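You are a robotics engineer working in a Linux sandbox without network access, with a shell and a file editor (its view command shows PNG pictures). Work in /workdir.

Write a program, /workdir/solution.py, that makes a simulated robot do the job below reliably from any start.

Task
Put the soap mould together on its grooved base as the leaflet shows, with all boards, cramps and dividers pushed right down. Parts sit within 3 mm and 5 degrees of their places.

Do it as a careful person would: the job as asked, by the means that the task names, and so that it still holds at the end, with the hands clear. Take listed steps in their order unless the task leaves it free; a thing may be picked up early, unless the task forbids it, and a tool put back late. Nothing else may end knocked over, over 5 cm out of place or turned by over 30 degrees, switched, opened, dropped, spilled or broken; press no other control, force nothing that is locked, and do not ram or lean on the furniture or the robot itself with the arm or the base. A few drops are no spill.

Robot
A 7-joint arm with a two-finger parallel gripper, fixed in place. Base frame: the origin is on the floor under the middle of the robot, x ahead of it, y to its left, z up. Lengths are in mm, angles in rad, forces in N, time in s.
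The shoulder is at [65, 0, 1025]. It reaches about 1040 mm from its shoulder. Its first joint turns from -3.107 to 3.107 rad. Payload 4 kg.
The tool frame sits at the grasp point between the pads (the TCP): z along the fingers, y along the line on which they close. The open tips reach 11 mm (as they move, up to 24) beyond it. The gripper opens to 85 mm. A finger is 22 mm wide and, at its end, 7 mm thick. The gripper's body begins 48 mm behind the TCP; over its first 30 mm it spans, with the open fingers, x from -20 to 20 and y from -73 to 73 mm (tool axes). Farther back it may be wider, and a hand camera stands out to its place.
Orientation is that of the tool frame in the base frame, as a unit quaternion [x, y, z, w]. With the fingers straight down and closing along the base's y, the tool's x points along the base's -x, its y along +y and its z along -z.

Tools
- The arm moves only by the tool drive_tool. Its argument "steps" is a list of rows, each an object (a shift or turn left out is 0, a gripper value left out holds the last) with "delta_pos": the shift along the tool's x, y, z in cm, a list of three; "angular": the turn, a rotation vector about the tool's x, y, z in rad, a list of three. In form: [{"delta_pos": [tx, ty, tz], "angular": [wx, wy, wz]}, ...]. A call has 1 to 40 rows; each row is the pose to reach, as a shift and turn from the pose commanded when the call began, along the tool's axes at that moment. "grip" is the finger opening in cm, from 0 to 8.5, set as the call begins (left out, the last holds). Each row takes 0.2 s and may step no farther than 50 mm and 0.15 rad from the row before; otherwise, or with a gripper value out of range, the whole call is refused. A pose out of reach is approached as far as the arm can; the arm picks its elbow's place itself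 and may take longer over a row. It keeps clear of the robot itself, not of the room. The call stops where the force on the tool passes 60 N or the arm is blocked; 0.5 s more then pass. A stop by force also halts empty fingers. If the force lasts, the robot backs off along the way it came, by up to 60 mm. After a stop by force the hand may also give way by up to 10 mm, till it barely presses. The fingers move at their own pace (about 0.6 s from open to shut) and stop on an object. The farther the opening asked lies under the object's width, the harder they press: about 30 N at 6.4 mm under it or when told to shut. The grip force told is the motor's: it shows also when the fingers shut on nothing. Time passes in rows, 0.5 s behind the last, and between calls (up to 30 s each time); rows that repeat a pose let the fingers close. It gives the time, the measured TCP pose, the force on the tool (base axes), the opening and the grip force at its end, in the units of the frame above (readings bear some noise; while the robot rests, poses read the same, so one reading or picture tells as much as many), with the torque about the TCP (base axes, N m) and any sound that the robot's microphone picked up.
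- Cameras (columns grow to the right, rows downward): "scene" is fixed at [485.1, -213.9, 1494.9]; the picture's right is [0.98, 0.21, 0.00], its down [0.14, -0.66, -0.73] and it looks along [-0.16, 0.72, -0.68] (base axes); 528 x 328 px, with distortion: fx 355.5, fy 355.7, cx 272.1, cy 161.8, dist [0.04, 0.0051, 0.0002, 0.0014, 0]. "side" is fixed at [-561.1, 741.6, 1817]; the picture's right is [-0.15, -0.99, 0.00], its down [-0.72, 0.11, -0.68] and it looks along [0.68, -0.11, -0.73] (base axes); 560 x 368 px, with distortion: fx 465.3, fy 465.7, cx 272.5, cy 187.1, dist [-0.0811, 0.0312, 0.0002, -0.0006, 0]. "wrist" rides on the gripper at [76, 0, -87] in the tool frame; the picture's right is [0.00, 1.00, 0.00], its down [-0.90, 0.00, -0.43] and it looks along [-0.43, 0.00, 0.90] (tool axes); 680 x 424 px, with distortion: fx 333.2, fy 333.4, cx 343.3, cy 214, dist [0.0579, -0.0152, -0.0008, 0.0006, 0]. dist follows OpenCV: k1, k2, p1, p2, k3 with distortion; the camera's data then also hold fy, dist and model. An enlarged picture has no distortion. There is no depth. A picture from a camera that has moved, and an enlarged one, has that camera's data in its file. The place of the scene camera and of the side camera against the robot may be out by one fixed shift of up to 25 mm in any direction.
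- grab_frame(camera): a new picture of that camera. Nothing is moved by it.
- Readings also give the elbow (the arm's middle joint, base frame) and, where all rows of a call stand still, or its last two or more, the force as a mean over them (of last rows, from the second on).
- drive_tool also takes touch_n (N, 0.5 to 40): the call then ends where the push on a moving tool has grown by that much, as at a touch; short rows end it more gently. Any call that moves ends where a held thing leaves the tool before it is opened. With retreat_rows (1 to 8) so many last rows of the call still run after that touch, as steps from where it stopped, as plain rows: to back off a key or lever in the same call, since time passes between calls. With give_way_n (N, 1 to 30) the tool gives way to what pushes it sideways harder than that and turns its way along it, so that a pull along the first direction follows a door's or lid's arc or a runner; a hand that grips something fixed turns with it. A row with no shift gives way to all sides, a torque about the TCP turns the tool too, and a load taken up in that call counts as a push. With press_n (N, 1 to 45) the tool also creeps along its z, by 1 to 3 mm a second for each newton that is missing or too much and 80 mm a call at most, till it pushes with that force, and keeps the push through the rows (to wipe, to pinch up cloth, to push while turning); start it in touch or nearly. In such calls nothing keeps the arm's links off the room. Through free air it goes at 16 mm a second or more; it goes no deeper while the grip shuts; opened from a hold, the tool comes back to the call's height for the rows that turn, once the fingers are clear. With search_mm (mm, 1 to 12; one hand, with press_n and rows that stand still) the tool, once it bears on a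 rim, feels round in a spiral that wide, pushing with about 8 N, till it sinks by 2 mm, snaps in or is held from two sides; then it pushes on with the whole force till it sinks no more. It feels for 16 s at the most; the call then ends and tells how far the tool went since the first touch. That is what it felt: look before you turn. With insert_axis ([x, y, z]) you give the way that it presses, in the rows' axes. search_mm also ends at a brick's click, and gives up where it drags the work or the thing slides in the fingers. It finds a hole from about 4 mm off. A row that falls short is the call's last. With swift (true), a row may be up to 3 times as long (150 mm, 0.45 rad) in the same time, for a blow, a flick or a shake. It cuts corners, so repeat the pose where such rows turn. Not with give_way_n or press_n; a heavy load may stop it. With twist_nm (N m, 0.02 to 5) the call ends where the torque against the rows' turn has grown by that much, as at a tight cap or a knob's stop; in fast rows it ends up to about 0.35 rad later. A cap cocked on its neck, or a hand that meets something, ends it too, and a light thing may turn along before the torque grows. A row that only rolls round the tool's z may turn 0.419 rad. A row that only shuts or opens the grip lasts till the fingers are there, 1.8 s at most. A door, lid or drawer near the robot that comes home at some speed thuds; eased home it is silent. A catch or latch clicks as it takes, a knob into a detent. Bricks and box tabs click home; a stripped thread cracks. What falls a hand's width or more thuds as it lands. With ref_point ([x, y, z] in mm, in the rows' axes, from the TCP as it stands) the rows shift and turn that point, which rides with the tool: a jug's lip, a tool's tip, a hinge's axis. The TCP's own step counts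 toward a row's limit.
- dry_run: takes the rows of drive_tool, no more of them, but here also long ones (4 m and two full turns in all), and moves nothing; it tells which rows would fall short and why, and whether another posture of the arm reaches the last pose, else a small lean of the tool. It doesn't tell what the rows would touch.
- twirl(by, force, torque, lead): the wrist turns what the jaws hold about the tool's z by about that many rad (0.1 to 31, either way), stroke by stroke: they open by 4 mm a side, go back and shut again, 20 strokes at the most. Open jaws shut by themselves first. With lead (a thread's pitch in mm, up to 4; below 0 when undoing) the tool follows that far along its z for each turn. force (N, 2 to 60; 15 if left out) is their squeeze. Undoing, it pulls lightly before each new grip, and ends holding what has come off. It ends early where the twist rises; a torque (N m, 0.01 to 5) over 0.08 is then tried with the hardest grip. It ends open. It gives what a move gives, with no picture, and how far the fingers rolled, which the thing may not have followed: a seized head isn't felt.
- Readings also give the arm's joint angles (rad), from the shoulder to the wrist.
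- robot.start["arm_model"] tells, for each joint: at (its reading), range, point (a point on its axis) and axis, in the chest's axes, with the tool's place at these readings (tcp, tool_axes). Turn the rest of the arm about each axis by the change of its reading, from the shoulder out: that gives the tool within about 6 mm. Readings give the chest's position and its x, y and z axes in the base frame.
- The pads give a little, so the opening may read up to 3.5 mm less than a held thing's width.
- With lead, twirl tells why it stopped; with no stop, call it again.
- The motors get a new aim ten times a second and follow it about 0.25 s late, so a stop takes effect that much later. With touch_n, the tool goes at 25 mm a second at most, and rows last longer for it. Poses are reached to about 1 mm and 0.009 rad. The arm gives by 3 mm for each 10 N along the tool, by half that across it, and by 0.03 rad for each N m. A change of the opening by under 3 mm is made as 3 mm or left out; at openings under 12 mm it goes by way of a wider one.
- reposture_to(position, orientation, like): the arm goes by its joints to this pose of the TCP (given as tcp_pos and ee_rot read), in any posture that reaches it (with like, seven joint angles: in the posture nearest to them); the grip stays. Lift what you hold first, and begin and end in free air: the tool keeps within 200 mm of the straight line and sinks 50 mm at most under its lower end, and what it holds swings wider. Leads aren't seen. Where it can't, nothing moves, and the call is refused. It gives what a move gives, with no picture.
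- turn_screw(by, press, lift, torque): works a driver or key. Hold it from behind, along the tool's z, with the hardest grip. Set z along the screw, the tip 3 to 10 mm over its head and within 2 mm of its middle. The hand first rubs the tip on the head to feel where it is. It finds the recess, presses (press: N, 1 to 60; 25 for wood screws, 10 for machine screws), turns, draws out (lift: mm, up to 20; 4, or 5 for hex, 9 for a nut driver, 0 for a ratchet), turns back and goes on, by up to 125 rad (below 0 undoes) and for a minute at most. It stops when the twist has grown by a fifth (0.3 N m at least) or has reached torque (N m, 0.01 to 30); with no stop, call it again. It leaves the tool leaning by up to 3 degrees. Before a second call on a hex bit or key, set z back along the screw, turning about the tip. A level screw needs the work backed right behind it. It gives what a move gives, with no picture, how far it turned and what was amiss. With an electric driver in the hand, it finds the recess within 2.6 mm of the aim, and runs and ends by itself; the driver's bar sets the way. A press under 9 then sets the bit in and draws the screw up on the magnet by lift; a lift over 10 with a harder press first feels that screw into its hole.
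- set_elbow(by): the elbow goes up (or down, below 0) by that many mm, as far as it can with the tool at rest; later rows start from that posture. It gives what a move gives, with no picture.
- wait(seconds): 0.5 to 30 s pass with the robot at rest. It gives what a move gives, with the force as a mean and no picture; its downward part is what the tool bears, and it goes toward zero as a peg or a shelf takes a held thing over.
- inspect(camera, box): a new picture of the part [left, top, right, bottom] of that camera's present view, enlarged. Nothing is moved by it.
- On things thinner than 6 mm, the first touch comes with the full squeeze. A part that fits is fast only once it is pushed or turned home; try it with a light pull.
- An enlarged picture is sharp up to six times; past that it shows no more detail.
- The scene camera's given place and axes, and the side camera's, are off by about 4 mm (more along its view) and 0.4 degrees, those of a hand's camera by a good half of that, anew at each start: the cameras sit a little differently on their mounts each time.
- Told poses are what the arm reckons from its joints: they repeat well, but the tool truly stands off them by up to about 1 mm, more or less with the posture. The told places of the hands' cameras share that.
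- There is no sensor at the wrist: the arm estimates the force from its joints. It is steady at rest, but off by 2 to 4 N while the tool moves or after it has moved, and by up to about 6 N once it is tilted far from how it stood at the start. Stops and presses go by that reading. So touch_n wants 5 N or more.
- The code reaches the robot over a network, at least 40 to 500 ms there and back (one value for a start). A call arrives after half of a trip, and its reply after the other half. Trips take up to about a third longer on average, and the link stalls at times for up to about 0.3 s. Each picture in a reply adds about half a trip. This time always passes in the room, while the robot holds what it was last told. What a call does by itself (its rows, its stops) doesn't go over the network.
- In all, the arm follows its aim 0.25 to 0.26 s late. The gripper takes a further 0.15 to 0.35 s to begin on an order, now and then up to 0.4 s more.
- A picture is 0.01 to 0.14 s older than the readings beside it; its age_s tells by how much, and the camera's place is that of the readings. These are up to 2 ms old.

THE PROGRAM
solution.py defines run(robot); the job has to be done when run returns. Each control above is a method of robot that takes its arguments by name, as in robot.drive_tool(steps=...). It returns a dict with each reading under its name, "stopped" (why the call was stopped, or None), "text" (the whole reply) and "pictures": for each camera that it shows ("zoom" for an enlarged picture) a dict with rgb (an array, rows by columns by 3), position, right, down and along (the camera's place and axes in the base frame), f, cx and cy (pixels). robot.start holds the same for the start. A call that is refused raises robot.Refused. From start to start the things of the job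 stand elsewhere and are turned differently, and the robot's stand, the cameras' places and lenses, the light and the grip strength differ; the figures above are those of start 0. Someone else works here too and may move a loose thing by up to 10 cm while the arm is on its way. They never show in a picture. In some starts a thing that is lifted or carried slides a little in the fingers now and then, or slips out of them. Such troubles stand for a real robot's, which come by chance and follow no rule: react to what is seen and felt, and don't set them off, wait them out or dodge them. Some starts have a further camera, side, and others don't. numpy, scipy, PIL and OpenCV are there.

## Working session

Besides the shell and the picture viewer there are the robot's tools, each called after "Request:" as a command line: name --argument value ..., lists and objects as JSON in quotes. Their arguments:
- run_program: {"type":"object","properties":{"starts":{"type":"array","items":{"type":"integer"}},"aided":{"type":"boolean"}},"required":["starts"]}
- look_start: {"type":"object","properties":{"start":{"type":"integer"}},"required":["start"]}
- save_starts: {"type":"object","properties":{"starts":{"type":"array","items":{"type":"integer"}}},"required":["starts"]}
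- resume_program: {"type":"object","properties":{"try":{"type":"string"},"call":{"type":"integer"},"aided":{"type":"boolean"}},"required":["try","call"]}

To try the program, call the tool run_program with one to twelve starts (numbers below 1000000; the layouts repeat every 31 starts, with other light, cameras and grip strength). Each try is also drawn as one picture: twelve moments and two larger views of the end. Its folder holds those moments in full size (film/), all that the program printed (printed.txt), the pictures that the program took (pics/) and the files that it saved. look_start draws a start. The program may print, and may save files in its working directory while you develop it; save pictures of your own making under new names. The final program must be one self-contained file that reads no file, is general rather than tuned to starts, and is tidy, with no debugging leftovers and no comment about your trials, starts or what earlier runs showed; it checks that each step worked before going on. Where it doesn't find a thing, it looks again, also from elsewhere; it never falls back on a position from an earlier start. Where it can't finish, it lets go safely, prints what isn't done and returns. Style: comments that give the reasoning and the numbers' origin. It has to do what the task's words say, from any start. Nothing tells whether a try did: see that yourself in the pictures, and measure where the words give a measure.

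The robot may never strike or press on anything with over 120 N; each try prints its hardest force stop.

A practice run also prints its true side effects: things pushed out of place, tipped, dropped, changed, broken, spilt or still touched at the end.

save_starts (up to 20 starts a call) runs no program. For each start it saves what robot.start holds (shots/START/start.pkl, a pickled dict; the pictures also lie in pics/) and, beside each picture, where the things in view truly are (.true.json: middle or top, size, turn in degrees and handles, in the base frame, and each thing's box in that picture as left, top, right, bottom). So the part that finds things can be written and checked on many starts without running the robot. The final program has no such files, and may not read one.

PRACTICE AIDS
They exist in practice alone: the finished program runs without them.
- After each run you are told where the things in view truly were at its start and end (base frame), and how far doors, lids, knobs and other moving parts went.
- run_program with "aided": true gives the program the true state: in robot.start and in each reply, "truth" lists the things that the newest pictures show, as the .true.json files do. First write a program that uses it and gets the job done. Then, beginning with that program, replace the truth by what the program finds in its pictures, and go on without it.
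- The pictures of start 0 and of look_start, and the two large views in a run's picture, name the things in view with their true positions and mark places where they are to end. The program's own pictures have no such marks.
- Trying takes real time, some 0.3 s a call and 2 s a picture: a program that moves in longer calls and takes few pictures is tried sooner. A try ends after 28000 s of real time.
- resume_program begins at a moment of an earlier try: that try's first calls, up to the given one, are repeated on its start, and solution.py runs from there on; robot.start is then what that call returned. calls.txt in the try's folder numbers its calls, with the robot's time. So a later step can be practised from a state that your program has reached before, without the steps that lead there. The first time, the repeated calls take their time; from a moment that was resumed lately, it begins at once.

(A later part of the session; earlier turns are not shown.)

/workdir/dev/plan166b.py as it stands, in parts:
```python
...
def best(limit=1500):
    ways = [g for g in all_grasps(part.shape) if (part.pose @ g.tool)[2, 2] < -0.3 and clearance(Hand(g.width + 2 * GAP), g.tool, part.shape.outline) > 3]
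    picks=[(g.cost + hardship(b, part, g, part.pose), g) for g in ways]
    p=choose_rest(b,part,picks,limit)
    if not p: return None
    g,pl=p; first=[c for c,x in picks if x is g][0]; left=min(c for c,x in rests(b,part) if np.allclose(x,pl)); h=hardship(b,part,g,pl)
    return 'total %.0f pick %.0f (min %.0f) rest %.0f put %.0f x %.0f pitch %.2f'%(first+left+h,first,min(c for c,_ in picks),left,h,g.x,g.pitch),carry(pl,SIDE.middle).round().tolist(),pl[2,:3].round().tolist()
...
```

Request:
run_program --starts '[200,201,202,203,204,205,206,207,208,209,210,211]'

```text
start 200: the program ran to its end; ended at 468 s after 447 calls; force stops 0; side effects: none; picture: runs/052_start200/film.png
truly, at the start (base frame, mm): grooved mould base middle [520.0, 461.0, 760.0], turned -53.0 degrees; long mould side middle [365.0, 632.0, 780.0], turned 44.0 degrees; short mould end middle [166.0, 627.0, 776.0], turned -73.0 degrees; dark wooden cramp middle [462.0, 266.0, 771.0], turned 50.0 degrees; long mould side middle [334.0, 659.0, 780.0], turned 43.0 degrees; short mould end middle [305.0, 712.0, 776.0], turned -61.0 degrees; dark wooden cramp middle [343.0, 413.0, 771.0], turned 46.0 degrees; long white divider middle [671.0, 258.0, 792.0], turned 45.0 degrees; short white divider middle [703.0, 227.0, 792.0], turned -45.0 degrees; short white divider middle [735.0, 195.0, 792.0], turned -45.0 degrees; short white divider middle [767.0, 164.0, 792.0], turned -45.0 degrees
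truly, at the end (base frame, mm): grooved mould base middle [520.0, 461.0, 760.0], turned -53.0 degrees; long mould side middle [571.0, 498.0, 795.0], turned 127.0 degrees; short mould end middle [448.0, 559.0, 799.0], turned -53.0 degrees; dark wooden cramp middle [609.0, 342.0, 816.0], turned -53.0 degrees; long mould side middle [471.0, 423.0, 795.0], turned -53.0 degrees; short mould end middle [595.0, 362.0, 799.0], turned 127.0 degrees; dark wooden cramp middle [433.0, 578.0, 816.0], turned -53.0 degrees; long white divider middle [521.0, 461.0, 806.0], turned 127.0 degrees; short white divider middle [486.0, 508.0, 806.0], turned -53.0 degrees; short white divider middle [521.0, 461.0, 806.0], turned -53.0 degrees; short white divider middle [557.0, 413.0, 806.0], turned 126.0 degrees; divider holder middle [719.0, 211.0, 764.0], turned -44.0 degrees

start 201: the program ran to its end; ended at 630 s after 505 calls; force stops 0; side effects: none; picture: runs/052_start201/film.png
truly, at the start (base frame, mm): grooved mould base middle [480.0, 447.0, 748.0], turned -38.0 degrees; long mould side middle [324.0, 616.0, 768.0], turned 47.0 degrees; short mould end middle [118.0, 581.0, 765.0], turned 7.0 degrees; dark wooden cramp middle [411.0, 230.0, 759.0], turned -124.0 degrees; long mould side middle [244.0, 583.0, 768.0], turned 49.0 degrees; short mould end middle [75.0, 665.0, 765.0], turned -55.0 degrees; dark wooden cramp middle [259.0, 393.0, 759.0], turned 36.0 degrees; long white divider middle [638.0, 216.0, 780.0], turned 70.0 degrees; short white divider middle [680.0, 201.0, 780.0], turned -20.0 degrees; short white divider middle [723.0, 186.0, 780.0], turned -20.0 degrees; short white divider middle [765.0, 171.0, 780.0], turned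 -20.0 degrees; divider holder middle [701.0, 194.0, 752.0], turned -20.0 degrees
truly, at the end (base frame, mm): grooved mould base middle [480.0, 448.0, 748.0], turned -38.0 degrees; long mould side middle [442.0, 399.0, 783.0], turned -38.0 degrees; short mould end middle [383.0, 523.0, 787.0], turned -38.0 degrees; dark wooden cramp middle [596.0, 358.0, 804.0], turned 142.0 degrees; long mould side middle [518.0, 497.0, 783.0], turned 142.0 degrees; short mould end middle [577.0, 372.0, 787.0], turned 142.0 degrees; dark wooden cramp middle [364.0, 538.0, 804.0], turned 142.0 degrees; long white divider middle [479.0, 448.0, 794.0], turned 142.0 degrees; short white divider middle [526.0, 412.0, 794.0], turned -37.0 degrees; short white divider middle [480.0, 448.0, 795.0], turned -38.0 degrees; short white divider middle [433.0, 485.0, 794.0], turned -38.0 degrees; divider holder middle [701.0, 194.0, 752.0], turned -20.0 degrees; leaflet middle [702.0, 571.0, 870.0], turned -50.0 degrees

start 202: the program ran to its end; ended at 694 s after 478 calls; force stops 0; side effects: none; picture: runs/052_start202/film.png
truly, at the start (base frame, mm): grooved mould base middle [428.0, 424.0, 759.0], turned -47.0 degrees; long mould side middle [218.0, 534.0, 780.0], turned 44.0 degrees; short mould end middle [10.0, 598.0, 776.0], turned 62.0 degrees; dark wooden cramp middle [457.0, 155.0, 770.0], turned 48.0 degrees; long mould side middle [193.0, 636.0, 780.0], turned 42.0 degrees; short mould end middle [92.0, 681.0, 776.0], turned -73.0 degrees; dark wooden cramp middle [304.0, 307.0, 770.0], turned 61.0 degrees; long white divider middle [595.0, 227.0, 791.0], turned 59.0 degrees; short white divider middle [634.0, 204.0, 791.0], turned -31.0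 degrees; short white divider middle [672.0, 181.0, 791.0], turned -31.0 degrees; short white divider middle [711.0, 157.0, 791.0], turned -31.0 degrees; divider holder middle [653.0, 192.0, 763.0], turned -31.0 degrees
truly, at the end (base frame, mm): grooved mould base middle [428.0, 424.0, 759.0], turned -47.0 degrees; long mould side middle [473.0, 466.0, 794.0], turned 133.0 degrees; short mould end middle [512.0, 333.0, 798.0], turned 133.0 degrees; dark wooden cramp middle [328.0, 531.0, 815.0], turned -47.0 degrees; long mould side middle [383.0, 381.0, 794.0], turned -47.0 degrees; short mould end middle [344.0, 513.0, 798.0], turned -47.0 degrees; dark wooden cramp middle [528.0, 316.0, 815.0], turned 133.0 degrees; long white divider middle [428.0, 423.0, 806.0], turned 133.0 degrees; short white divider middle [388.0, 467.0, 806.0], turned 133.0 degrees; short white divider middle [468.0, 380.0, 806.0], turned -47.0 degrees; short white divider middle [428.0, 423.0, 806.0], turned 133.0 degrees; divider holder middle [652.0, 193.0, 763.0], turned -31.0 degrees; leaflet middle [655.0, 573.0, 881.0], turned -42.0 degrees

start 203: the program ran to its end; ended at 503 s after 453 calls; force stops 0; side effects: none; picture: runs/052_start203/film.png
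truly, at the start (base frame, mm): grooved mould base middle [612.0, 78.0, 742.0], turned -93.0 degrees; long mould side middle [601.0, 297.0, 762.0], turned -5.0 degrees; short mould end middle [479.0, 452.0, 759.0], turned 88.0 degrees; dark wooden cramp middle [483.0, 60.0, 753.0], turned 5.0 degrees; long mould side middle [615.0, 371.0, 762.0], turned 2.0 degrees; short mould end middle [627.0, 491.0, 759.0], turned -53.0 degrees; dark wooden cramp middle [417.0, 172.0, 753.0], turned 14.0 degrees; long white divider middle [535.0, -186.0, 774.0], turned 6.0 degrees; short white divider middle [540.0, -231.0, 774.0], turned -84.0 degrees; short white divider middle [545.0, -276.0, 774.0], turned -84.0 degrees; short white divider middle [550.0, -321.0, 774.0], turned -84.0 degrees; divider holder middle [542.0, -253.0, 746.0], turned -84.0 degrees; leaflet middle [927.0, 84.0, 864.0], turned -95.0 degrees
truly, at the end (base frame, mm): grooved mould base middle [612.0, 78.0, 742.0], turned -93.0 degrees; long mould side middle [550.0, 81.0, 777.0], turned -92.0 degrees; short mould end middle [607.0, -44.0, 781.0], turned 87.0 degrees; dark wooden cramp middle [606.0, -68.0, 798.0], turned -93.0 degrees; long mould side middle [674.0, 76.0, 777.0], turned 87.0 degrees; short mould end middle [617.0, 201.0, 781.0], turned -93.0 degrees; dark wooden cramp middle [618.0, 226.0, 798.0], turned -93.0 degrees; long white divider middle [612.0, 78.0, 788.0], turned 88.0 degrees; short white divider middle [610.0, 20.0, 788.0], turned -92.0 degrees; short white divider middle [615.0, 137.0, 788.0], turned 87.0 degrees; short white divider middle [612.0, 78.0, 788.0], turned 87.0 degrees; divider holder middle [542.0, -253.0, 746.0], turned -84.0 degrees

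start 204: the program ran to its end; ended at 631 s after 477 calls; force stops 0; side effects: none; picture: runs/052_start204/film.png
truly, at the start (base frame, mm): grooved mould base middle [496.0, 498.0, 757.0], turned -38.0 degrees; long mould side middle [325.0, 645.0, 777.0], turned 48.0 degrees; short mould end middle [140.0, 638.0, 774.0], turned 133.0 degrees; dark wooden cramp middle [456.0, 284.0, 768.0], turned 42.0 degrees; long mould side middle [264.0, 670.0, 777.0], turned 51.0 degrees; short mould end middle [165.0, 747.0, 774.0], turned -44.0 degrees; dark wooden cramp middle [328.0, 451.0, 768.0], turned -134.0 degrees; long white divider middle [639.0, 305.0, 789.0], turned 46.0 degrees; short white divider middle [672.0, 274.0, 789.0], turned -44.0 degrees; short white divider middle [705.0, 243.0, 789.0], turned -44.0 degrees; short white divider middle [737.0, 212.0, 789.0], turned -44.0 degrees
truly, at the end (base frame, mm): grooved mould base middle [496.0, 498.0, 757.0], turned -38.0 degrees; long mould side middle [458.0, 449.0, 792.0], turned -38.0 degrees; short mould end middle [594.0, 423.0, 796.0], turned 142.0 degrees; dark wooden cramp middle [613.0, 408.0, 813.0], turned 142.0 degrees; long mould side middle [534.0, 547.0, 792.0], turned 142.0 degrees; short mould end middle [399.0, 574.0, 796.0], turned -38.0 degrees; dark wooden cramp middle [381.0, 589.0, 813.0], turned -38.0 degrees; long white divider middle [497.0, 498.0, 803.0], turned -38.0 degrees; short white divider middle [544.0, 462.0, 803.0], turned -38.0 degrees; short white divider middle [497.0, 498.0, 803.0], turned -38.0 degrees; short white divider middle [451.0, 534.0, 803.0], turned -38.0 degrees; divider holder middle [688.0, 259.0, 761.0], turned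 -44.0 degrees

start 205: the program ran to its end; ended at 474 s after 491 calls; force stops 0; side effects: none; picture: runs/052_start205/film.png
truly, at the start (base frame, mm): grooved mould base middle [653.0, 120.0, 758.0], turned -88.0 degrees; long mould side middle [587.0, 345.0, 778.0], turned 1.0 degrees; short mould end middle [414.0, 459.0, 774.0], turned 176.0 degrees; dark wooden cramp middle [440.0, 90.0, 769.0], turned -167.0 degrees; long mould side middle [623.0, 406.0, 778.0], turned 3.0 degrees; short mould end middle [605.0, 504.0, 774.0], turned 115.0 degrees; dark wooden cramp middle [487.0, 188.0, 769.0], turned -176.0 degrees; long white divider middle [633.0, -122.0, 790.0], turned 6.0 degrees; short white divider middle [638.0, -167.0, 790.0], turned -84.0 degrees; short white divider middle [642.0, -211.0, 790.0], turned -84.0 degrees; short white divider middle [647.0, -256.0, 790.0], turned -84.0 degrees; divider holder middle [640.0, -189.0, 762.0], turned -84.0 degrees
truly, at the end (base frame, mm): grooved mould base middle [653.0, 120.0, 758.0], turned -88.0 degrees; long mould side middle [591.0, 118.0, 793.0], turned -88.0 degrees; short mould end middle [649.0, 243.0, 797.0], turned -88.0 degrees; dark wooden cramp middle [649.0, 267.0, 814.0], turned 92.0 degrees; long mould side middle [715.0, 122.0, 793.0], turned 92.0 degrees; short mould end middle [657.0, -3.0, 797.0], turned 92.0 degrees; dark wooden cramp middle [658.0, -27.0, 814.0], turned 92.0 degrees; long white divider middle [653.0, 120.0, 804.0], turned 92.0 degrees; short white divider middle [653.0, 120.0, 804.0], turned -88.0 degrees; short white divider middle [651.0, 179.0, 804.0], turned -88.0 degrees; short white divider middle [655.0, 61.0,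 804.0], turned 92.0 degrees; divider holder middle [640.0, -189.0, 762.0], turned -84.0 degrees

start 206: the program ran to its end; ended at 950 s after 704 calls; force stops 0; side effects: none; picture: runs/052_start206/film.png
truly, at the start (base frame, mm): grooved mould base middle [318.0, 541.0, 750.0], turned -37.0 degrees; long mould side middle [103.0, 626.0, 770.0], turned 48.0 degrees; short mould end middle [63.0, 849.0, 766.0], turned -51.0 degrees; dark wooden cramp middle [273.0, 328.0, 761.0], turned -119.0 degrees; long mould side middle [62.0, 670.0, 770.0], turned 57.0 degrees; short mould end middle [-61.0, 691.0, 766.0], turned 147.0 degrees; dark wooden cramp middle [150.0, 487.0, 761.0], turned 40.0 degrees; long white divider middle [482.0, 309.0, 782.0], turned 73.0 degrees; short white divider middle [525.0, 296.0, 782.0], turned -17.0 degrees; short white divider middle [568.0, 283.0, 782.0], turned -17.0 degrees; short white divider middle [611.0, 270.0, 782.0], turned -17.0 degrees; divider holder middle [546.0, 289.0, 754.0], turned -17.0 degrees; leaflet middle [551.0, 713.0, 871.0], turned -55.0 degrees
truly, at the end (base frame, mm): grooved mould base middle [318.0, 541.0, 750.0], turned -37.0 degrees; long mould side middle [282.0, 491.0, 785.0], turned -36.0 degrees; short mould end middle [220.0, 614.0, 788.0], turned -36.0 degrees; dark wooden cramp middle [201.0, 628.0, 806.0], turned -36.0 degrees; long mould side middle [356.0, 591.0, 785.0], turned 144.0 degrees; short mould end middle [418.0, 468.0, 788.0], turned 144.0 degrees; dark wooden cramp middle [437.0, 453.0, 806.0], turned 144.0 degrees; long white divider middle [319.0, 541.0, 796.0], turned 144.0 degrees; short white divider middle [271.0, 576.0,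 796.0], turned 144.0 degrees; short white divider middle [319.0, 541.0, 796.0], turned 144.0 degrees; short white divider middle [366.0, 506.0, 796.0], turned -37.0 degrees; leaflet middle [551.0, 713.0, 871.0], turned -55.0 degrees

start 207: the program ran to its end; ended at 579 s after 485 calls; force stops 0; side effects: none; picture: runs/052_start207/film.png
truly, at the start (base frame, mm): grooved mould base middle [520.0, 460.0, 747.0], turned 134.0 degrees; long mould side middle [289.0, 540.0, 767.0], turned 45.0 degrees; short mould end middle [158.0, 568.0, 763.0], turned 118.0 degrees; dark wooden cramp middle [389.0, 180.0, 758.0], turned 40.0 degrees; long mould side middle [285.0, 596.0, 767.0], turned 42.0 degrees; short mould end middle [302.0, 777.0, 763.0], turned -19.0 degrees; dark wooden cramp middle [345.0, 350.0, 758.0], turned 148.0 degrees; long white divider middle [640.0, 240.0, 779.0], turned 48.0 degrees; short white divider middle [673.0, 210.0, 779.0], turned -42.0 degrees; short white divider middle [707.0, 180.0, 779.0], turned -42.0 degrees; short white divider middle [741.0, 150.0, 779.0], turned -42.0 degrees; divider holder middle [690.0, 195.0, 751.0], turned -42.0 degrees
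truly, at the end (base frame, mm): grooved mould base middle [520.0, 460.0, 747.0], turned 134.0 degrees; long mould side middle [476.0, 417.0, 782.0], turned -46.0 degrees; short mould end middle [607.0, 373.0, 785.0], turned 135.0 degrees; dark wooden cramp middle [418.0, 566.0, 803.0], turned -45.0 degrees; long mould side middle [565.0, 504.0, 782.0], turned 134.0 degrees; short mould end middle [435.0, 548.0, 785.0], turned -45.0 degrees; dark wooden cramp middle [623.0, 355.0, 803.0], turned 135.0 degrees; long white divider middle [521.0, 461.0, 793.0], turned -46.0 degrees; short white divider middle [479.0, 503.0, 793.0], turned -46.0 degrees; short white divider middle [562.0, 419.0, 793.0], turned 134.0 degrees; short white divider middle [520.0, 461.0, 793.0], turned -46.0 degrees; divider holder middle [690.0, 195.0, 751.0], turned -42.0 degrees; leaflet middle [759.0, 540.0, 869.0], turned -54.0 degrees

start 208: the program ran to its end; ended at 614 s after 474 calls; force stops 0; side effects: none; picture: runs/052_start208/film.png
truly, at the start (base frame, mm): grooved mould base middle [417.0, 486.0, 760.0], turned -36.0 degrees; long mould side middle [220.0, 615.0, 780.0], turned 50.0 degrees; short mould end middle [67.0, 619.0, 777.0], turned -1.0 degrees; dark wooden cramp middle [438.0, 285.0, 771.0], turned 57.0 degrees; long mould side middle [209.0, 662.0, 780.0], turned 52.0 degrees; short mould end middle [118.0, 729.0, 777.0], turned -142.0 degrees; dark wooden cramp middle [278.0, 382.0, 771.0], turned -139.0 degrees; long white divider middle [678.0, 348.0, 792.0], turned 33.0 degrees; short white divider middle [702.0, 310.0, 792.0], turned -57.0 degrees; short white divider middle [726.0, 272.0, 792.0], turned -57.0 degrees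; short white divider middle [751.0, 234.0, 792.0], turned -57.0 degrees
truly, at the end (base frame, mm): grooved mould base middle [417.0, 486.0, 760.0], turned -36.0 degrees; long mould side middle [453.0, 536.0, 795.0], turned 144.0 degrees; short mould end middle [318.0, 557.0, 799.0], turned -36.0 degrees; dark wooden cramp middle [298.0, 572.0, 816.0], turned 144.0 degrees; long mould side middle [381.0, 436.0, 795.0], turned -36.0 degrees; short mould end middle [518.0, 414.0, 799.0], turned 144.0 degrees; dark wooden cramp middle [537.0, 401.0, 816.0], turned 144.0 degrees; long white divider middle [417.0, 486.0, 806.0], turned -36.0 degrees; short white divider middle [417.0, 486.0, 806.0], turned -36.0 degrees; short white divider middle [465.0, 452.0, 806.0], turned -36.0 degrees; short white divider middle [369.0, 521.0, 806.0], turned -36.0 degrees; divider holder middle [714.0, 291.0, 764.0], turned -57.0 degrees

start 209: the program ran to its end; ended at 696 s after 560 calls; force stops 0; side effects: none; picture: runs/052_start209/film.png
truly, at the start (base frame, mm): grooved mould base middle [419.0, 379.0, 757.0], turned -53.0 degrees; long mould side middle [281.0, 546.0, 778.0], turned 39.0 degrees; short mould end middle [97.0, 593.0, 774.0], turned -49.0 degrees; dark wooden cramp middle [416.0, 142.0, 768.0], turned 42.0 degrees; long mould side middle [257.0, 626.0, 778.0], turned 38.0 degrees; short mould end middle [166.0, 738.0, 774.0], turned 10.0 degrees; dark wooden cramp middle [299.0, 214.0, 768.0], turned 43.0 degrees; long white divider middle [630.0, 171.0, 789.0], turned 36.0 degrees; short white divider middle [657.0, 135.0, 789.0], turned -54.0 degrees; short white divider middle [683.0, 98.0, 789.0], turned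 -54.0 degrees; short white divider middle [710.0, 62.0, 789.0], turned -54.0 degrees
truly, at the end (base frame, mm): grooved mould base middle [419.0, 379.0, 757.0], turned -53.0 degrees; long mould side middle [369.0, 342.0, 793.0], turned -53.0 degrees; short mould end middle [493.0, 282.0, 796.0], turned 127.0 degrees; dark wooden cramp middle [507.0, 263.0, 814.0], turned 127.0 degrees; long mould side middle [468.0, 417.0, 792.0], turned 127.0 degrees; short mould end middle [344.0, 478.0, 796.0], turned -53.0 degrees; dark wooden cramp middle [331.0, 497.0, 814.0], turned 127.0 degrees; long white divider middle [418.0, 381.0, 804.0], turned 127.0 degrees; short white divider middle [418.0, 381.0, 804.0], turned -52.0 degrees; short white divider middle [383.0, 427.0, 804.0], turned 128.0 degrees; short white divider middle [454.0, 333.0, 804.0], turned 127.0 degrees; divider holder middle [670.0, 117.0, 761.0], turned -54.0 degrees

start 210: the program ran to its end; ended at 776 s after 533 calls; force stops 0; side effects: none; picture: runs/052_start210/film.png
truly, at the start (base frame, mm): grooved mould base middle [593.0, 86.0, 744.0], turned -88.0 degrees; long mould side middle [633.0, 298.0, 765.0], turned 0.0 degrees; short mould end middle [412.0, 515.0, 761.0], turned 58.0 degrees; dark wooden cramp middle [424.0, -58.0, 755.0], turned -33.0 degrees; long mould side middle [517.0, 358.0, 765.0], turned 4.0 degrees; short mould end middle [526.0, 503.0, 761.0], turned 44.0 degrees; dark wooden cramp middle [436.0, 224.0, 755.0], turned 6.0 degrees; long white divider middle [519.0, -186.0, 776.0], turned -11.0 degrees; short white divider middle [510.0, -230.0, 776.0], turned -101.0 degrees; short white divider middle [501.0, -274.0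, 776.0], turned -101.0 degrees; short white divider middle [493.0, -318.0, 776.0], turned -101.0 degrees
truly, at the end (base frame, mm): grooved mould base middle [593.0, 85.0, 744.0], turned -88.0 degrees; long mould side middle [531.0, 82.0, 779.0], turned -88.0 degrees; short mould end middle [588.0, 207.0, 783.0], turned -88.0 degrees; dark wooden cramp middle [587.0, 232.0, 800.0], turned -88.0 degrees; long mould side middle [655.0, 87.0, 779.0], turned 92.0 degrees; short mould end middle [598.0, -38.0, 783.0], turned 92.0 degrees; dark wooden cramp middle [599.0, -62.0, 801.0], turned 92.0 degrees; long white divider middle [593.0, 84.0, 790.0], turned 92.0 degrees; short white divider middle [593.0, 84.0, 791.0], turned -88.0 degrees; short white divider middle [596.0, 25.0, 791.0], turned -88.0 degrees; short white divider middle [591.0, 143.0, 791.0], turned -88.0 degrees; divider holder middle [506.0, -252.0, 748.0], turned -101.0 degrees; leaflet middle [846.0, 65.0, 866.0], turned -88.0 degrees

start 211: the program ran to its end; ended at 573 s after 552 calls; force stops 0; side effects: none; picture: runs/052_start211/film.png
truly, at the start (base frame, mm): grooved mould base middle [416.0, 463.0, 741.0], turned -39.0 degrees; long mould side middle [258.0, 603.0, 761.0], turned 48.0 degrees; short mould end middle [90.0, 681.0, 758.0], turned 56.0 degrees; dark wooden cramp middle [410.0, 276.0, 752.0], turned 52.0 degrees; long mould side middle [199.0, 601.0, 761.0], turned 51.0 degrees; short mould end middle [204.0, 759.0, 758.0], turned -37.0 degrees; dark wooden cramp middle [217.0, 376.0, 752.0], turned 58.0 degrees; long white divider middle [569.0, 246.0, 773.0], turned 64.0 degrees; short white divider middle [610.0, 226.0, 773.0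], turned -26.0 degrees; short white divider middle [650.0, 206.0, 773.0], turned -26.0 degrees; short white divider middle [690.0, 186.0, 773.0], turned -26.0 degrees; divider holder middle [630.0, 216.0, 745.0], turned -26.0 degrees
truly, at the end (base frame, mm): grooved mould base middle [416.0, 463.0, 741.0], turned -39.0 degrees; long mould side middle [454.0, 511.0, 776.0], turned 141.0 degrees; short mould end middle [320.0, 540.0, 780.0], turned -39.0 degrees; dark wooden cramp middle [301.0, 555.0, 797.0], turned -39.0 degrees; long mould side middle [377.0, 415.0, 776.0], turned -39.0 degrees; short mould end middle [512.0, 386.0, 780.0], turned 141.0 degrees; dark wooden cramp middle [530.0, 371.0, 797.0], turned 141.0 degrees; long white divider middle [415.0, 463.0, 787.0], turned -39.0 degrees; short white divider middle [370.0, 500.0, 787.0], turned 141.0 degrees; short white divider middle [415.0, 463.0, 787.0], turned -39.0 degrees; short white divider middle [461.0, 426.0, 787.0], turned -39.0 degrees; divider holder middle [629.0, 216.0, 745.0], turned -26.0 degrees
```

```bash
cd /workdir && mkdir -p tmp && cat > dev/judge.py <<'EOF'
import sys, numpy as np
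# lines: start | base x y z yaw ; kind x y z yaw ; ...
NOM={'S':([(0,62),(0,-62)],35,0),'E':([(122.5,0),(-122.5,0)],38.5,0),'C':([(147,0),(-147,0)],56,0),'L':([(0,0)],46,0),'D':([(-59,0),(0,0),(59,0)],46,0)}
for line in open(sys.argv[1]):
    if not line.strip(): continue
    name,rest=line.split('|'); items=[i.split() for i in rest.split(';')]
    b=np.array(items[0],float); best=None
    for dy in np.linspace(-.5,.5,11):   # the told turn is rounded to a degree
        a=np.radians(b[3]+dy); R=np.array([[np.cos(a),np.sin(a)],[-np.sin(a),np.cos(a)]])
        errs=[];used=set()
        for it in items[1:]:
            p=np.array(it[1:],float); q=R@(p[:2]-b[:2]); pl,z,_=NOM[it[0]]
            k=int(np.argmin([np.linalg.norm(q-s) for s in pl])); used.add((it[0],k))
            errs.append((np.linalg.norm(np.r_[q-pl[k],p[2]-b[2]-z]),p[2]-b[2]-z,abs((p[3]-b[3]+90)%180-90)))
        e=np.array(errs)
        if best is None or e[:,0].sum()<best[:,0].sum(): best=e
    print(name,'seats',len(used),'worst off %.1f mm, height %+.1f, turn %.0f deg'%(best[:,0].max(),best[:,1].max(),best[:,2].max()))
EOF
cat > tmp/052.txt <<'EOF'
200|520 461 760 -53;S 571 498 795 127;E 448 559 799 -53;C 609 342 816 -53;S 471 423 795 -53;E 595 362 799 127;C 433 578 816 -53;L 521 461 806 127;D 486 508 806 -53;D 521 461 806 -53;D 557 413 806 126
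201|480 448 748 -38;S 442 399 783 -38;E 383 523 787 -38;C 596 358 804 142;S 518 497 783 142;E 577 372 787 142;C 364 538 804 142;L 479 448 794 142;D 526 412 794 -37;D 480 448 795 -38;D 433 485 794 -38
202|428 424 759 -47;S 473 466 794 133;E 512 333 798 133;C 328 531 815 -47;S 383 381 794 -47;E 344 513 798 -47;C 528 316 815 133;L 428 423 806 133;D 388 467 806 133;D 468 380 806 -47;D 428 423 806 133
203|612 78 742 -93;S 550 81 777 -92;E 607 -44 781 87;C 606 -68 798 -93;S 674 76 777 87;E 617 201 781 -93;C 618 226 798 -93;L 612 78 788 88;D 610 20 788 -92;D 615 137 788 87;D 612 78 788 87
204|496 498 757 -38;S 458 449 792 -38;E 594 423 796 142;C 613 408 813 142;S 534 547 792 142;E 399 574 796 -38;C 381 589 813 -38;L 497 498 803 -38;D 544 462 803 -38;D 497 498 803 -38;D 451 534 803 -38
205|653 120 758 -88;S 591 118 793 -88;E 649 243 797 -88;C 649 267 814 92;S 715 122 793 92;E 657 -3 797 92;C 658 -27 814 92;L 653 120 804 92;D 653 120 804 -88;D 651 179 804 -88;D 655 61 804 92
206|318 541 750 -37;S 282 491 785 -36;E 220 614 788 -36;C 201 628 806 -36;S 356 591 785 144;E 418 468 788 144;C 437 453 806 144;L 319 541 796 144;D 271 576 796 144;D 319 541 796 144;D 366 506 796 -37
207|520 460 747 134;S 476 417 782 -46;E 607 373 785 135;C 418 566 803 -45;S 565 504 782 134;E 435 548 785 -45;C 623 355 803 135;L 521 461 793 -46;D 479 503 793 -46;D 562 419 793 134;D 520 461 793 -46
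208|417 486 760 -36;S 453 536 795 144;E 318 557 799 -36;C 298 572 816 144;S 381 436 795 -36;E 518 414 799 144;C 537 401 816 144;L 417 486 806 -36;D 417 486 806 -36;D 465 452 806 -36;D 369 521 806 -36
209|419 379 757 -53;S 369 342 793 -53;E 493 282 796 127;C 507 263 814 127;S 468 417 792 127;E 344 478 796 -53;C 331 497 814 127;L 418 381 804 127;D 418 381 804 -52;D 383 427 804 128;D 454 333 804 127
210|593 85 744 -88;S 531 82 779 -88;E 588 207 783 -88;C 587 232 800 -88;S 655 87 779 92;E 598 -38 783 92;C 599 -62 801 92;L 593 84 790 92;D 593 84 791 -88;D 596 25 791 -88;D 591 143 791 -88
211|416 463 741 -39;S 454 511 776 141;E 320 540 780 -39;C 301 555 797 -39;S 377 415 776 -39;E 512 386 780 141;C 530 371 797 141;L 415 463 787 -39;D 370 500 787 141;D 415 463 787 -39;D 461 426 787 -39
EOF
python3 dev/judge.py tmp/052.txt; for s in $(seq 200 211); do echo "$s printed: $(wc -c < runs/052_start$s/printed.txt)"; done; ls runs/052_start206; head -20 runs/052_start206/calls.txt | cut -c1-200; cat runs/052_start206/printed.txt
```

```text
200 seats 10 worst off 2.0 mm, height +0.5, turn 1 deg
201 seats 10 worst off 1.1 mm, height +1.0, turn 1 deg
202 seats 10 worst off 1.6 mm, height +1.0, turn 0 deg
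203 seats 10 worst off 1.2 mm, height +0.5, turn 1 deg
204 seats 10 worst off 1.6 mm, height +0.5, turn 0 deg
205 seats 10 worst off 0.9 mm, height +0.5, turn 0 deg
206 seats 10 worst off 1.6 mm, height +0.0, turn 1 deg
207 seats 10 worst off 1.5 mm, height +0.0, turn 1 deg
208 seats 10 worst off 1.6 mm, height +0.5, turn 0 deg
209 seats 10 worst off 2.4 mm, height +1.0, turn 1 deg
210 seats 10 worst off 1.6 mm, height +1.0, turn 0 deg
211 seats 10 worst off 1.0 mm, height +0.5, turn 0 deg
200 printed: 0
201 printed: 0
202 printed: 0
203 printed: 0
204 printed: 0
205 printed: 0
206 printed: 0
207 printed: 0
208 printed: 0
209 printed: 0
210 printed: 0
211 printed: 0
calls.txt
film
film.png
pics
printed.txt
solution.py
1 1.4 s drive_tool
2 8.6 s drive_tool
3 8.8 s grab_frame
4 11.5 s drive_tool
5 11.7 s grab_frame
6 17.2 s reposture_to
7 19.5 s drive_tool
8 19.8 s grab_frame
9 22.2 s drive_tool
10 22.5 s grab_frame
11 25.2 s drive_tool
12 25.4 s grab_frame
13 28.5 s drive_tool
14 28.7 s grab_frame
15 31.7 s drive_tool
16 31.9 s grab_frame
17 35.0 s drive_tool
18 35.2 s grab_frame
19 38.2 s drive_tool
20 38.4 s grab_frame
```

View /workdir/runs/052_start206/film.png

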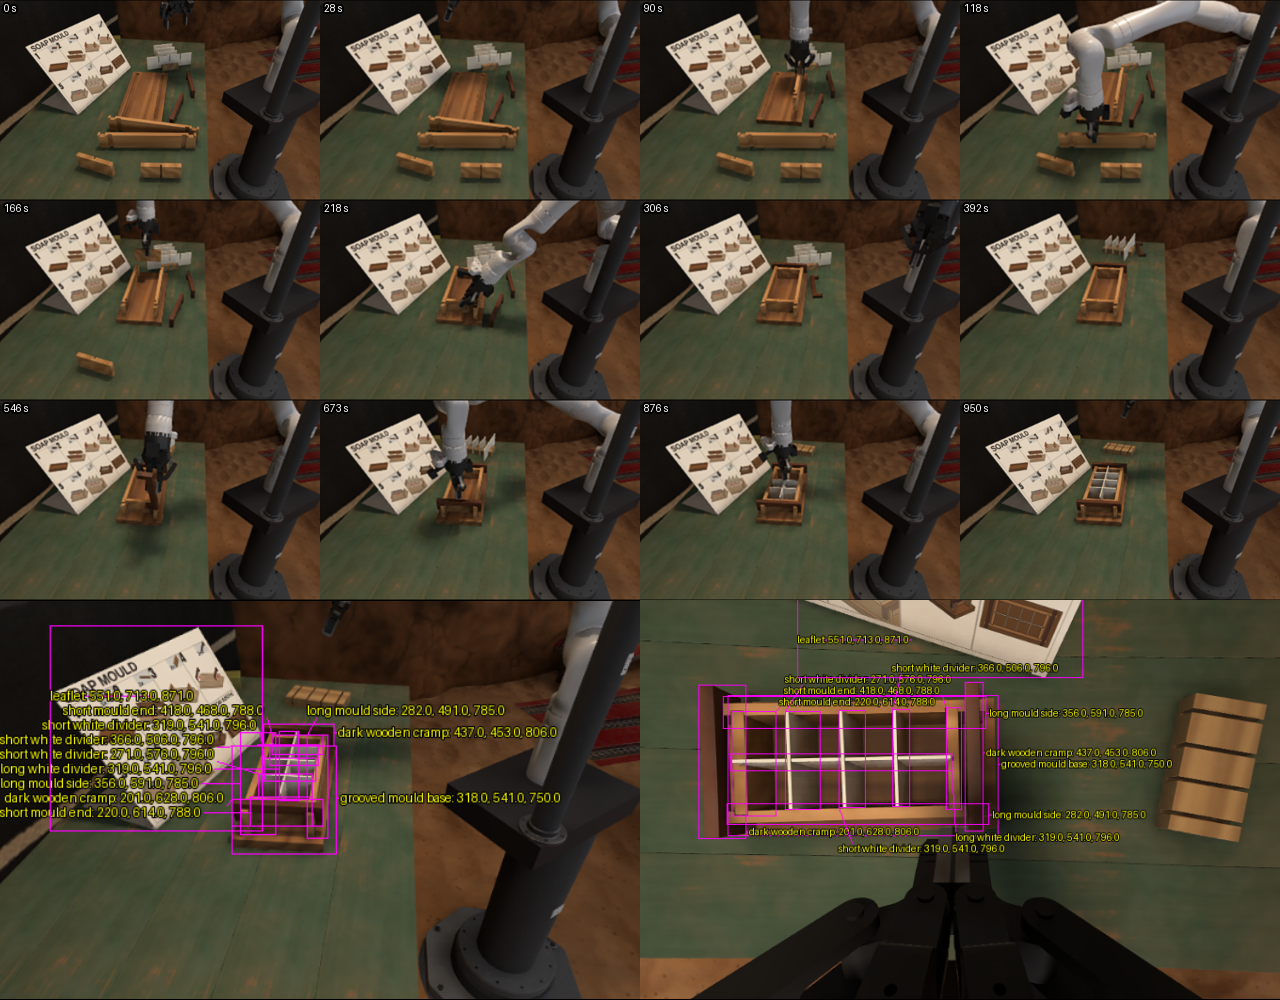

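```bash
cd /workdir && awk '$2>=270 && $2<=400' runs/052_start206/calls.txt | cut -c1-120 | paste - - - | column -t -s$'\t'; ls runs/052_start206/pics | wc -l; ls runs/052_start206/pics | head; ls runs/052_start206/film; cat dev/show.py
```

```text
748
000_scene.json
000_scene.png
000_side.json
000_side.png
000_wrist.json
000_wrist.png
004_wrist.json
004_wrist.png
007_wrist.json
007_wrist.png
00_0s.png
01_28s.png
02_90s.png
03_118s.png
04_166s.png
05_218s.png
06_306s.png
07_392s.png
08_546s.png
09_673s.png
10_876s.png
11_950s.png
# python3 dev/show.py run_dir cols scale call...   : overlays of the fitted state at those calls
from viz import *
import glob,json,os
d=sys.argv[1]; start,REC,FITS=pickle.load(open(d+'/rec.pkl','rb'))
S={s.name:s for s in (BASE,SIDE,END,CRAMP,LONG,SHORT,HOLDER)}
FILES=sorted([f for f in glob.glob(d+'/pics/*.png') if '/000_' not in f],key=lambda f:int(os.path.basename(f).split('_')[0]))
def picture(n):
    c,P=list(REC[n-1][2]['pictures'].items())[0]; P=dict(P)
    P['rgb']=cv2.imread(FILES[sum(1 for r in REC[:n] if r[2].get('pictures'))-1])[...,::-1]; return P
ims=[]
if os.path.exists('tmp/a.png'): os.remove('tmp/a.png')
for n in map(int,sys.argv[4:]):
    while not REC[n-1][2].get('pictures'): n-=1
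    f=[x for x in FITS if x[0]==n]
    v=View(picture(n),[Link(f[-1][1] if f else camera_pose(picture(n)),POSTURE)])
    im=draw(v,[Body(S[a],[Link(p,POSTURE)]) for a,p in (f[-1][2] if f else [])],scale=float(sys.argv[3]),col=(255,255,0))
    cv2.putText(im,str(n),(5,20),0,0.7,(0,255,255),2); ims.append(im)
mont(ims,'tmp/a.png',int(sys.argv[2]))bash: column: command not found
```

```bash
cd /workdir && awk '$2>=270 && $2<=400' runs/052_start206/calls.txt | cut -c1-60 | paste - - - - ; cat runs/052_start206/pics/004_wrist.json | head -40; ls runs/052_start206/pics/*.png | xargs -n1 basename | sed 's/.png//' | sort -n | tr '\n' ' ' | cut -c1-3000
```

```text
204 271.2 s drive_tool	205 274.4 s drive_tool	206 275.9 s drive_tool	207 276.1 s grab_frame
208 276.4 s inspect	209 278.9 s drive_tool	210 284.0 s drive_tool	211 284.2 s grab_frame
212 286.0 s drive_tool	213 286.3 s grab_frame	214 288.3 s drive_tool	215 288.5 s grab_frame
216 290.6 s drive_tool	217 290.8 s grab_frame	218 291.2 s inspect	219 294.3 s drive_tool
220 295.7 s drive_tool	221 297.6 s drive_tool	222 299.4 s drive_tool	223 306.0 s drive_tool
224 306.2 s grab_frame	225 308.8 s drive_tool	226 309.1 s grab_frame	227 314.5 s reposture_to
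228 316.9 s drive_tool	229 317.1 s grab_frame	230 319.5 s drive_tool	231 319.7 s grab_frame
232 322.4 s drive_tool	233 322.6 s grab_frame	234 325.6 s drive_tool	235 325.9 s grab_frame
236 328.9 s drive_tool	237 329.1 s grab_frame	238 332.1 s drive_tool	239 332.3 s grab_frame
240 344.2 s drive_tool	241 344.4 s grab_frame	242 344.8 s inspect	243 347.2 s drive_tool
244 347.4 s grab_frame	245 347.8 s inspect	246 348.1 s inspect	247 354.1 s drive_tool
248 357.2 s drive_tool	249 362.3 s drive_tool	250 371.0 s drive_tool	251 372.9 s drive_tool
252 375.4 s drive_tool	253 380.8 s drive_tool	254 380.9 s grab_frame	255 383.4 s drive_tool
256 383.6 s grab_frame	257 386.1 s drive_tool	258 386.3 s grab_frame	259 388.8 s drive_tool
260 389.1 s grab_frame	261 391.7 s drive_tool	262 391.9 s grab_frame	263 395.0 s drive_tool
264 395.2 s grab_frame	265 398.2 s drive_tool	266 398.4 s grab_frame	
{"position": [-121.3, 411.5, 1185.8], "right": [0.9146, 0.4043, 0.0072], "down": [0.4041, -0.9147, 0.0031], "along": [0.0078, 0.0, -1.0], "f": 333.2, "cx": 343.3, "cy": 214.0, "fy": 333.4, "dist": [0.0579, -0.0152, -0.0008, 0.0006, 0], "model": "radial", "age_s": 0.04}000_scene 000_side 000_wrist 004_wrist 007_wrist 011_wrist 014_wrist 016_wrist 019_wrist 021_wrist 024_wrist 026_wrist 030_wrist 031_scene 032_zoom 033_zoom 037_wrist 039_wrist 042_wrist 044_wrist 045_zoom 048_wrist 049_zoom 051_wrist 052_zoom 054_wrist 057_wrist 059_wrist 061_wrist 062_zoom 063_wrist 067_wrist 068_zoom 072_wrist 074_wrist 076_wrist 079_wrist 080_zoom 083_wrist 084_zoom 086_wrist 087_zoom 089_wrist 091_wrist 094_wrist 096_wrist 097_zoom 100_wrist 101_zoom 103_wrist 106_wrist 107_zoom 108_wrist 111_wrist 112_zoom 116_wrist 118_wrist 121_wrist 123_wrist 124_zoom 127_wrist 128_zoom 130_wrist 131_zoom 133_wrist 135_wrist 137_wrist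 138_zoom 142_wrist 145_wrist 146_zoom 150_wrist 152_wrist 154_wrist 156_wrist 157_zoom 160_wrist 161_zoom 163_wrist 164_zoom 166_wrist 168_wrist 170_wrist 172_wrist 174_wrist 175_zoom 179_wrist 182_wrist 183_zoom 187_wrist 189_wrist 191_wrist 193_wrist 194_zoom 197_wrist 198_zoom 200_wrist 201_zoom 203_wrist 205_wrist 207_wrist 209_wrist 210_zoom 212_wrist 213_zoom 215_wrist 216_zoom 219_wrist 221_wrist 223_wrist 225_wrist 228_wrist 235_wrist 236_zoom 239_wrist 241_wrist 243_wrist 246_wrist 247_zoom 254_wrist 257_wrist 260_wrist 262_wrist 265_wrist 267_wrist 269_wrist 271_wrist 274_wrist 275_zoom 277_wrist 278_zoom 279_zoom 288_wrist 290_wrist 292_wrist 294_wrist 297_wrist 299_wrist 301_wrist 303_wrist 306_wrist 307_zoom 309_wrist 310_zoom 311_zoom 314_wrist 315_zoom 317_wrist 318_zoom 320_wrist 321_zoom 324_wrist 325_zoom 328_wrist 329_zoom 331_wrist 332_zoom 340_wrist 343_wrist 346_wrist 349_wrist 351_wrist 353_wrist 355_wrist 357_wrist 359_wrist 360_zoom 363_wrist 364_zoom 365_zoom 368_wrist 369_zoom 371_wrist 372_zoom 374_wrist 375_zoom 377_wrist 378_zoom 382_wrist 383_zoom 385_wrist 386_zoom 390_wrist 397_wrist 398_zoom 400_wrist 401_zoom 403_wrist 404_zoom 406_wrist 407_zoom 410_wrist 411_zoom 413_wrist 414_zoom 419_wrist 425_wrist 426_zoom 428_wrist 429_zoom 431_wrist 432_zoom 435_wrist 436_zoom 439_wrist 440_zoom 442_wrist 443_zoom 445_wrist 447_wrist 449_wrist 451_wrist 452_zoom 454_wrist 455_zoom 457_wrist 458_zoom 460_wrist 462_wrist 464_wrist 471_wrist 472_zoom 475_wrist 477_wrist 479_wrist 481_wrist 482_zoom 484_wrist 485_zoom 487_wrist 488_zoom 490_wrist 492_wrist 494_wrist 497_wrist 498_zoom 501_wrist 504_wrist 505_zoom 508_wrist 510_wrist 512_wrist 514_wrist 515_zoom 517_wrist 518_zoom 520_wrist 521_zoom 523_wrist 525_wrist 528_wrist 530_wrist 531_zoom 533_wrist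 534_zoom 536_wrist 537_zoom 539_wrist 540_zoom 542_wrist 544_wrist 546_wrist 548_wrist 550_wrist 551_zoom 553_wrist 555_wrist 557_wrist 558_zoom 560_wrist 561_zoom 564_wrist 565_zoom 567_wrist 569_wrist 571_wrist 573_wrist 574_zoom 576_wrist 577_zoom 579_wrist 580_zoom 582_wrist 583_zoom 585_wrist 588_wrist 590_wrist 592_wrist 594_wrist 595_zoom 597_wrist 599_wrist 601_wrist 603_wrist 604_zoom 606_wrist 612_wrist 613_zoom 617_wrist 619_wrist 621_wrist 624_wrist 625_zoom 627_wrist 628_zoom 630_wrist 631_zoom 633_wrist 635_wrist 637_wr
```

```bash
cd /workdir && cat > dev/pics.py <<'EOF'
# python3 dev/pics.py run cols scale name...
import sys,cv2,numpy as np,glob
d='runs/'+sys.argv[1]; cols=int(sys.argv[2]); s=float(sys.argv[3]); ims=[]
for n in sys.argv[4:]:
    f=(glob.glob(f'{d}/pics/{n}_*.png')+glob.glob(f'{d}/film/{n}.png'))[0]
    im=cv2.resize(cv2.imread(f),(int(680*s),int(424*s)),interpolation=cv2.INTER_AREA); cv2.putText(im,n,(5,20),0,0.7,(0,255,255),2); ims.append(im)
while len(ims)%cols: ims.append(ims[0]*0)
cv2.imwrite('tmp/a.png',np.vstack([np.hstack(ims[i:i+cols]) for i in range(0,len(ims),cols)]))
EOF
python3 dev/pics.py 052_start206 3 0.8 246 269 271 274 277 278 301 303 306 309 06_306s 07_392s; sed -n '/^def drag_paths/,/^def choose_rest/p' src/g_plan.py | head -120
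```

```text
def drag_paths(bench, part):
    """The shortest ways, in up to 40 steps of 10 mm, on which a lying part slides past all other things."""
    others, points = bench.but(part), carry(part.pose, part.shape.outline[::3])
    unit = 10 * np.exp(1j * heading(part.pose))
    supported = bench.over_bench(points).mean() - 0.05
    queue, tried = [(0, [])], {0}
    for cell, path in queue:
        for new in [cell + step for step in (1, -1, 1j, -1j, 1 + 1j, 1 - 1j, 1j - 1, -1 - 1j)]:
            if new in tried or len(path) == 40:
                continue
            tried.add(new)
            way = at_level(new * unit, 0)
            if (bench.over_bench(points + way).mean() > supported
                    and all(clearance(body.shape, body.pose, points + way) > -2.5 for body in others)):
                queue.append((new, path + [way]))
    return [path for _, path in queue if len(path) > 1]


def choose_drag(bench, part, here):
    """A way to where a lying part is clearly easier to take than at the cost `here`, if there is any.
    Places in the open and about 600 mm from the shoulder come first: there the hand can lean most freely."""
    place, room_at = part.pose, bench.ground.room(bench.but(part))
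    points = carry(place, part.shape.outline[::3])

    def cost(path):
        spot, room = points.mean(0) + path[-1], room_at(points + path[-1])
        off = np.linalg.norm((spot - bench.arm.shoulder)[:2]) - 600
        return (off ** 2 / 300 + abs(len(path) - 9) + brink(bench, spot[None])[0] / 2
                + 300 * (room < 3).mean() - min(room.min(), 40))

    paths = []
    for path in sorted(drag_paths(bench, part), key=cost):
        if len(paths) < 40 and all(np.linalg.norm(path[-1] - other[-1]) > 25 for other in paths):
            paths.append(path)
    least, best = max(0.85 * here, AWKWARD), paths[0] if paths and here >= HOPELESS else None
    for path in itertools.takewhile(lambda _: least >= AWKWARD, paths):
        there = choose_turn(bench, bench.lay(part, shift(*path[-1]) @ place), least)[0]
        if there < least:
            least, best = there, path
    bench.lay(part, place)
    return best
```

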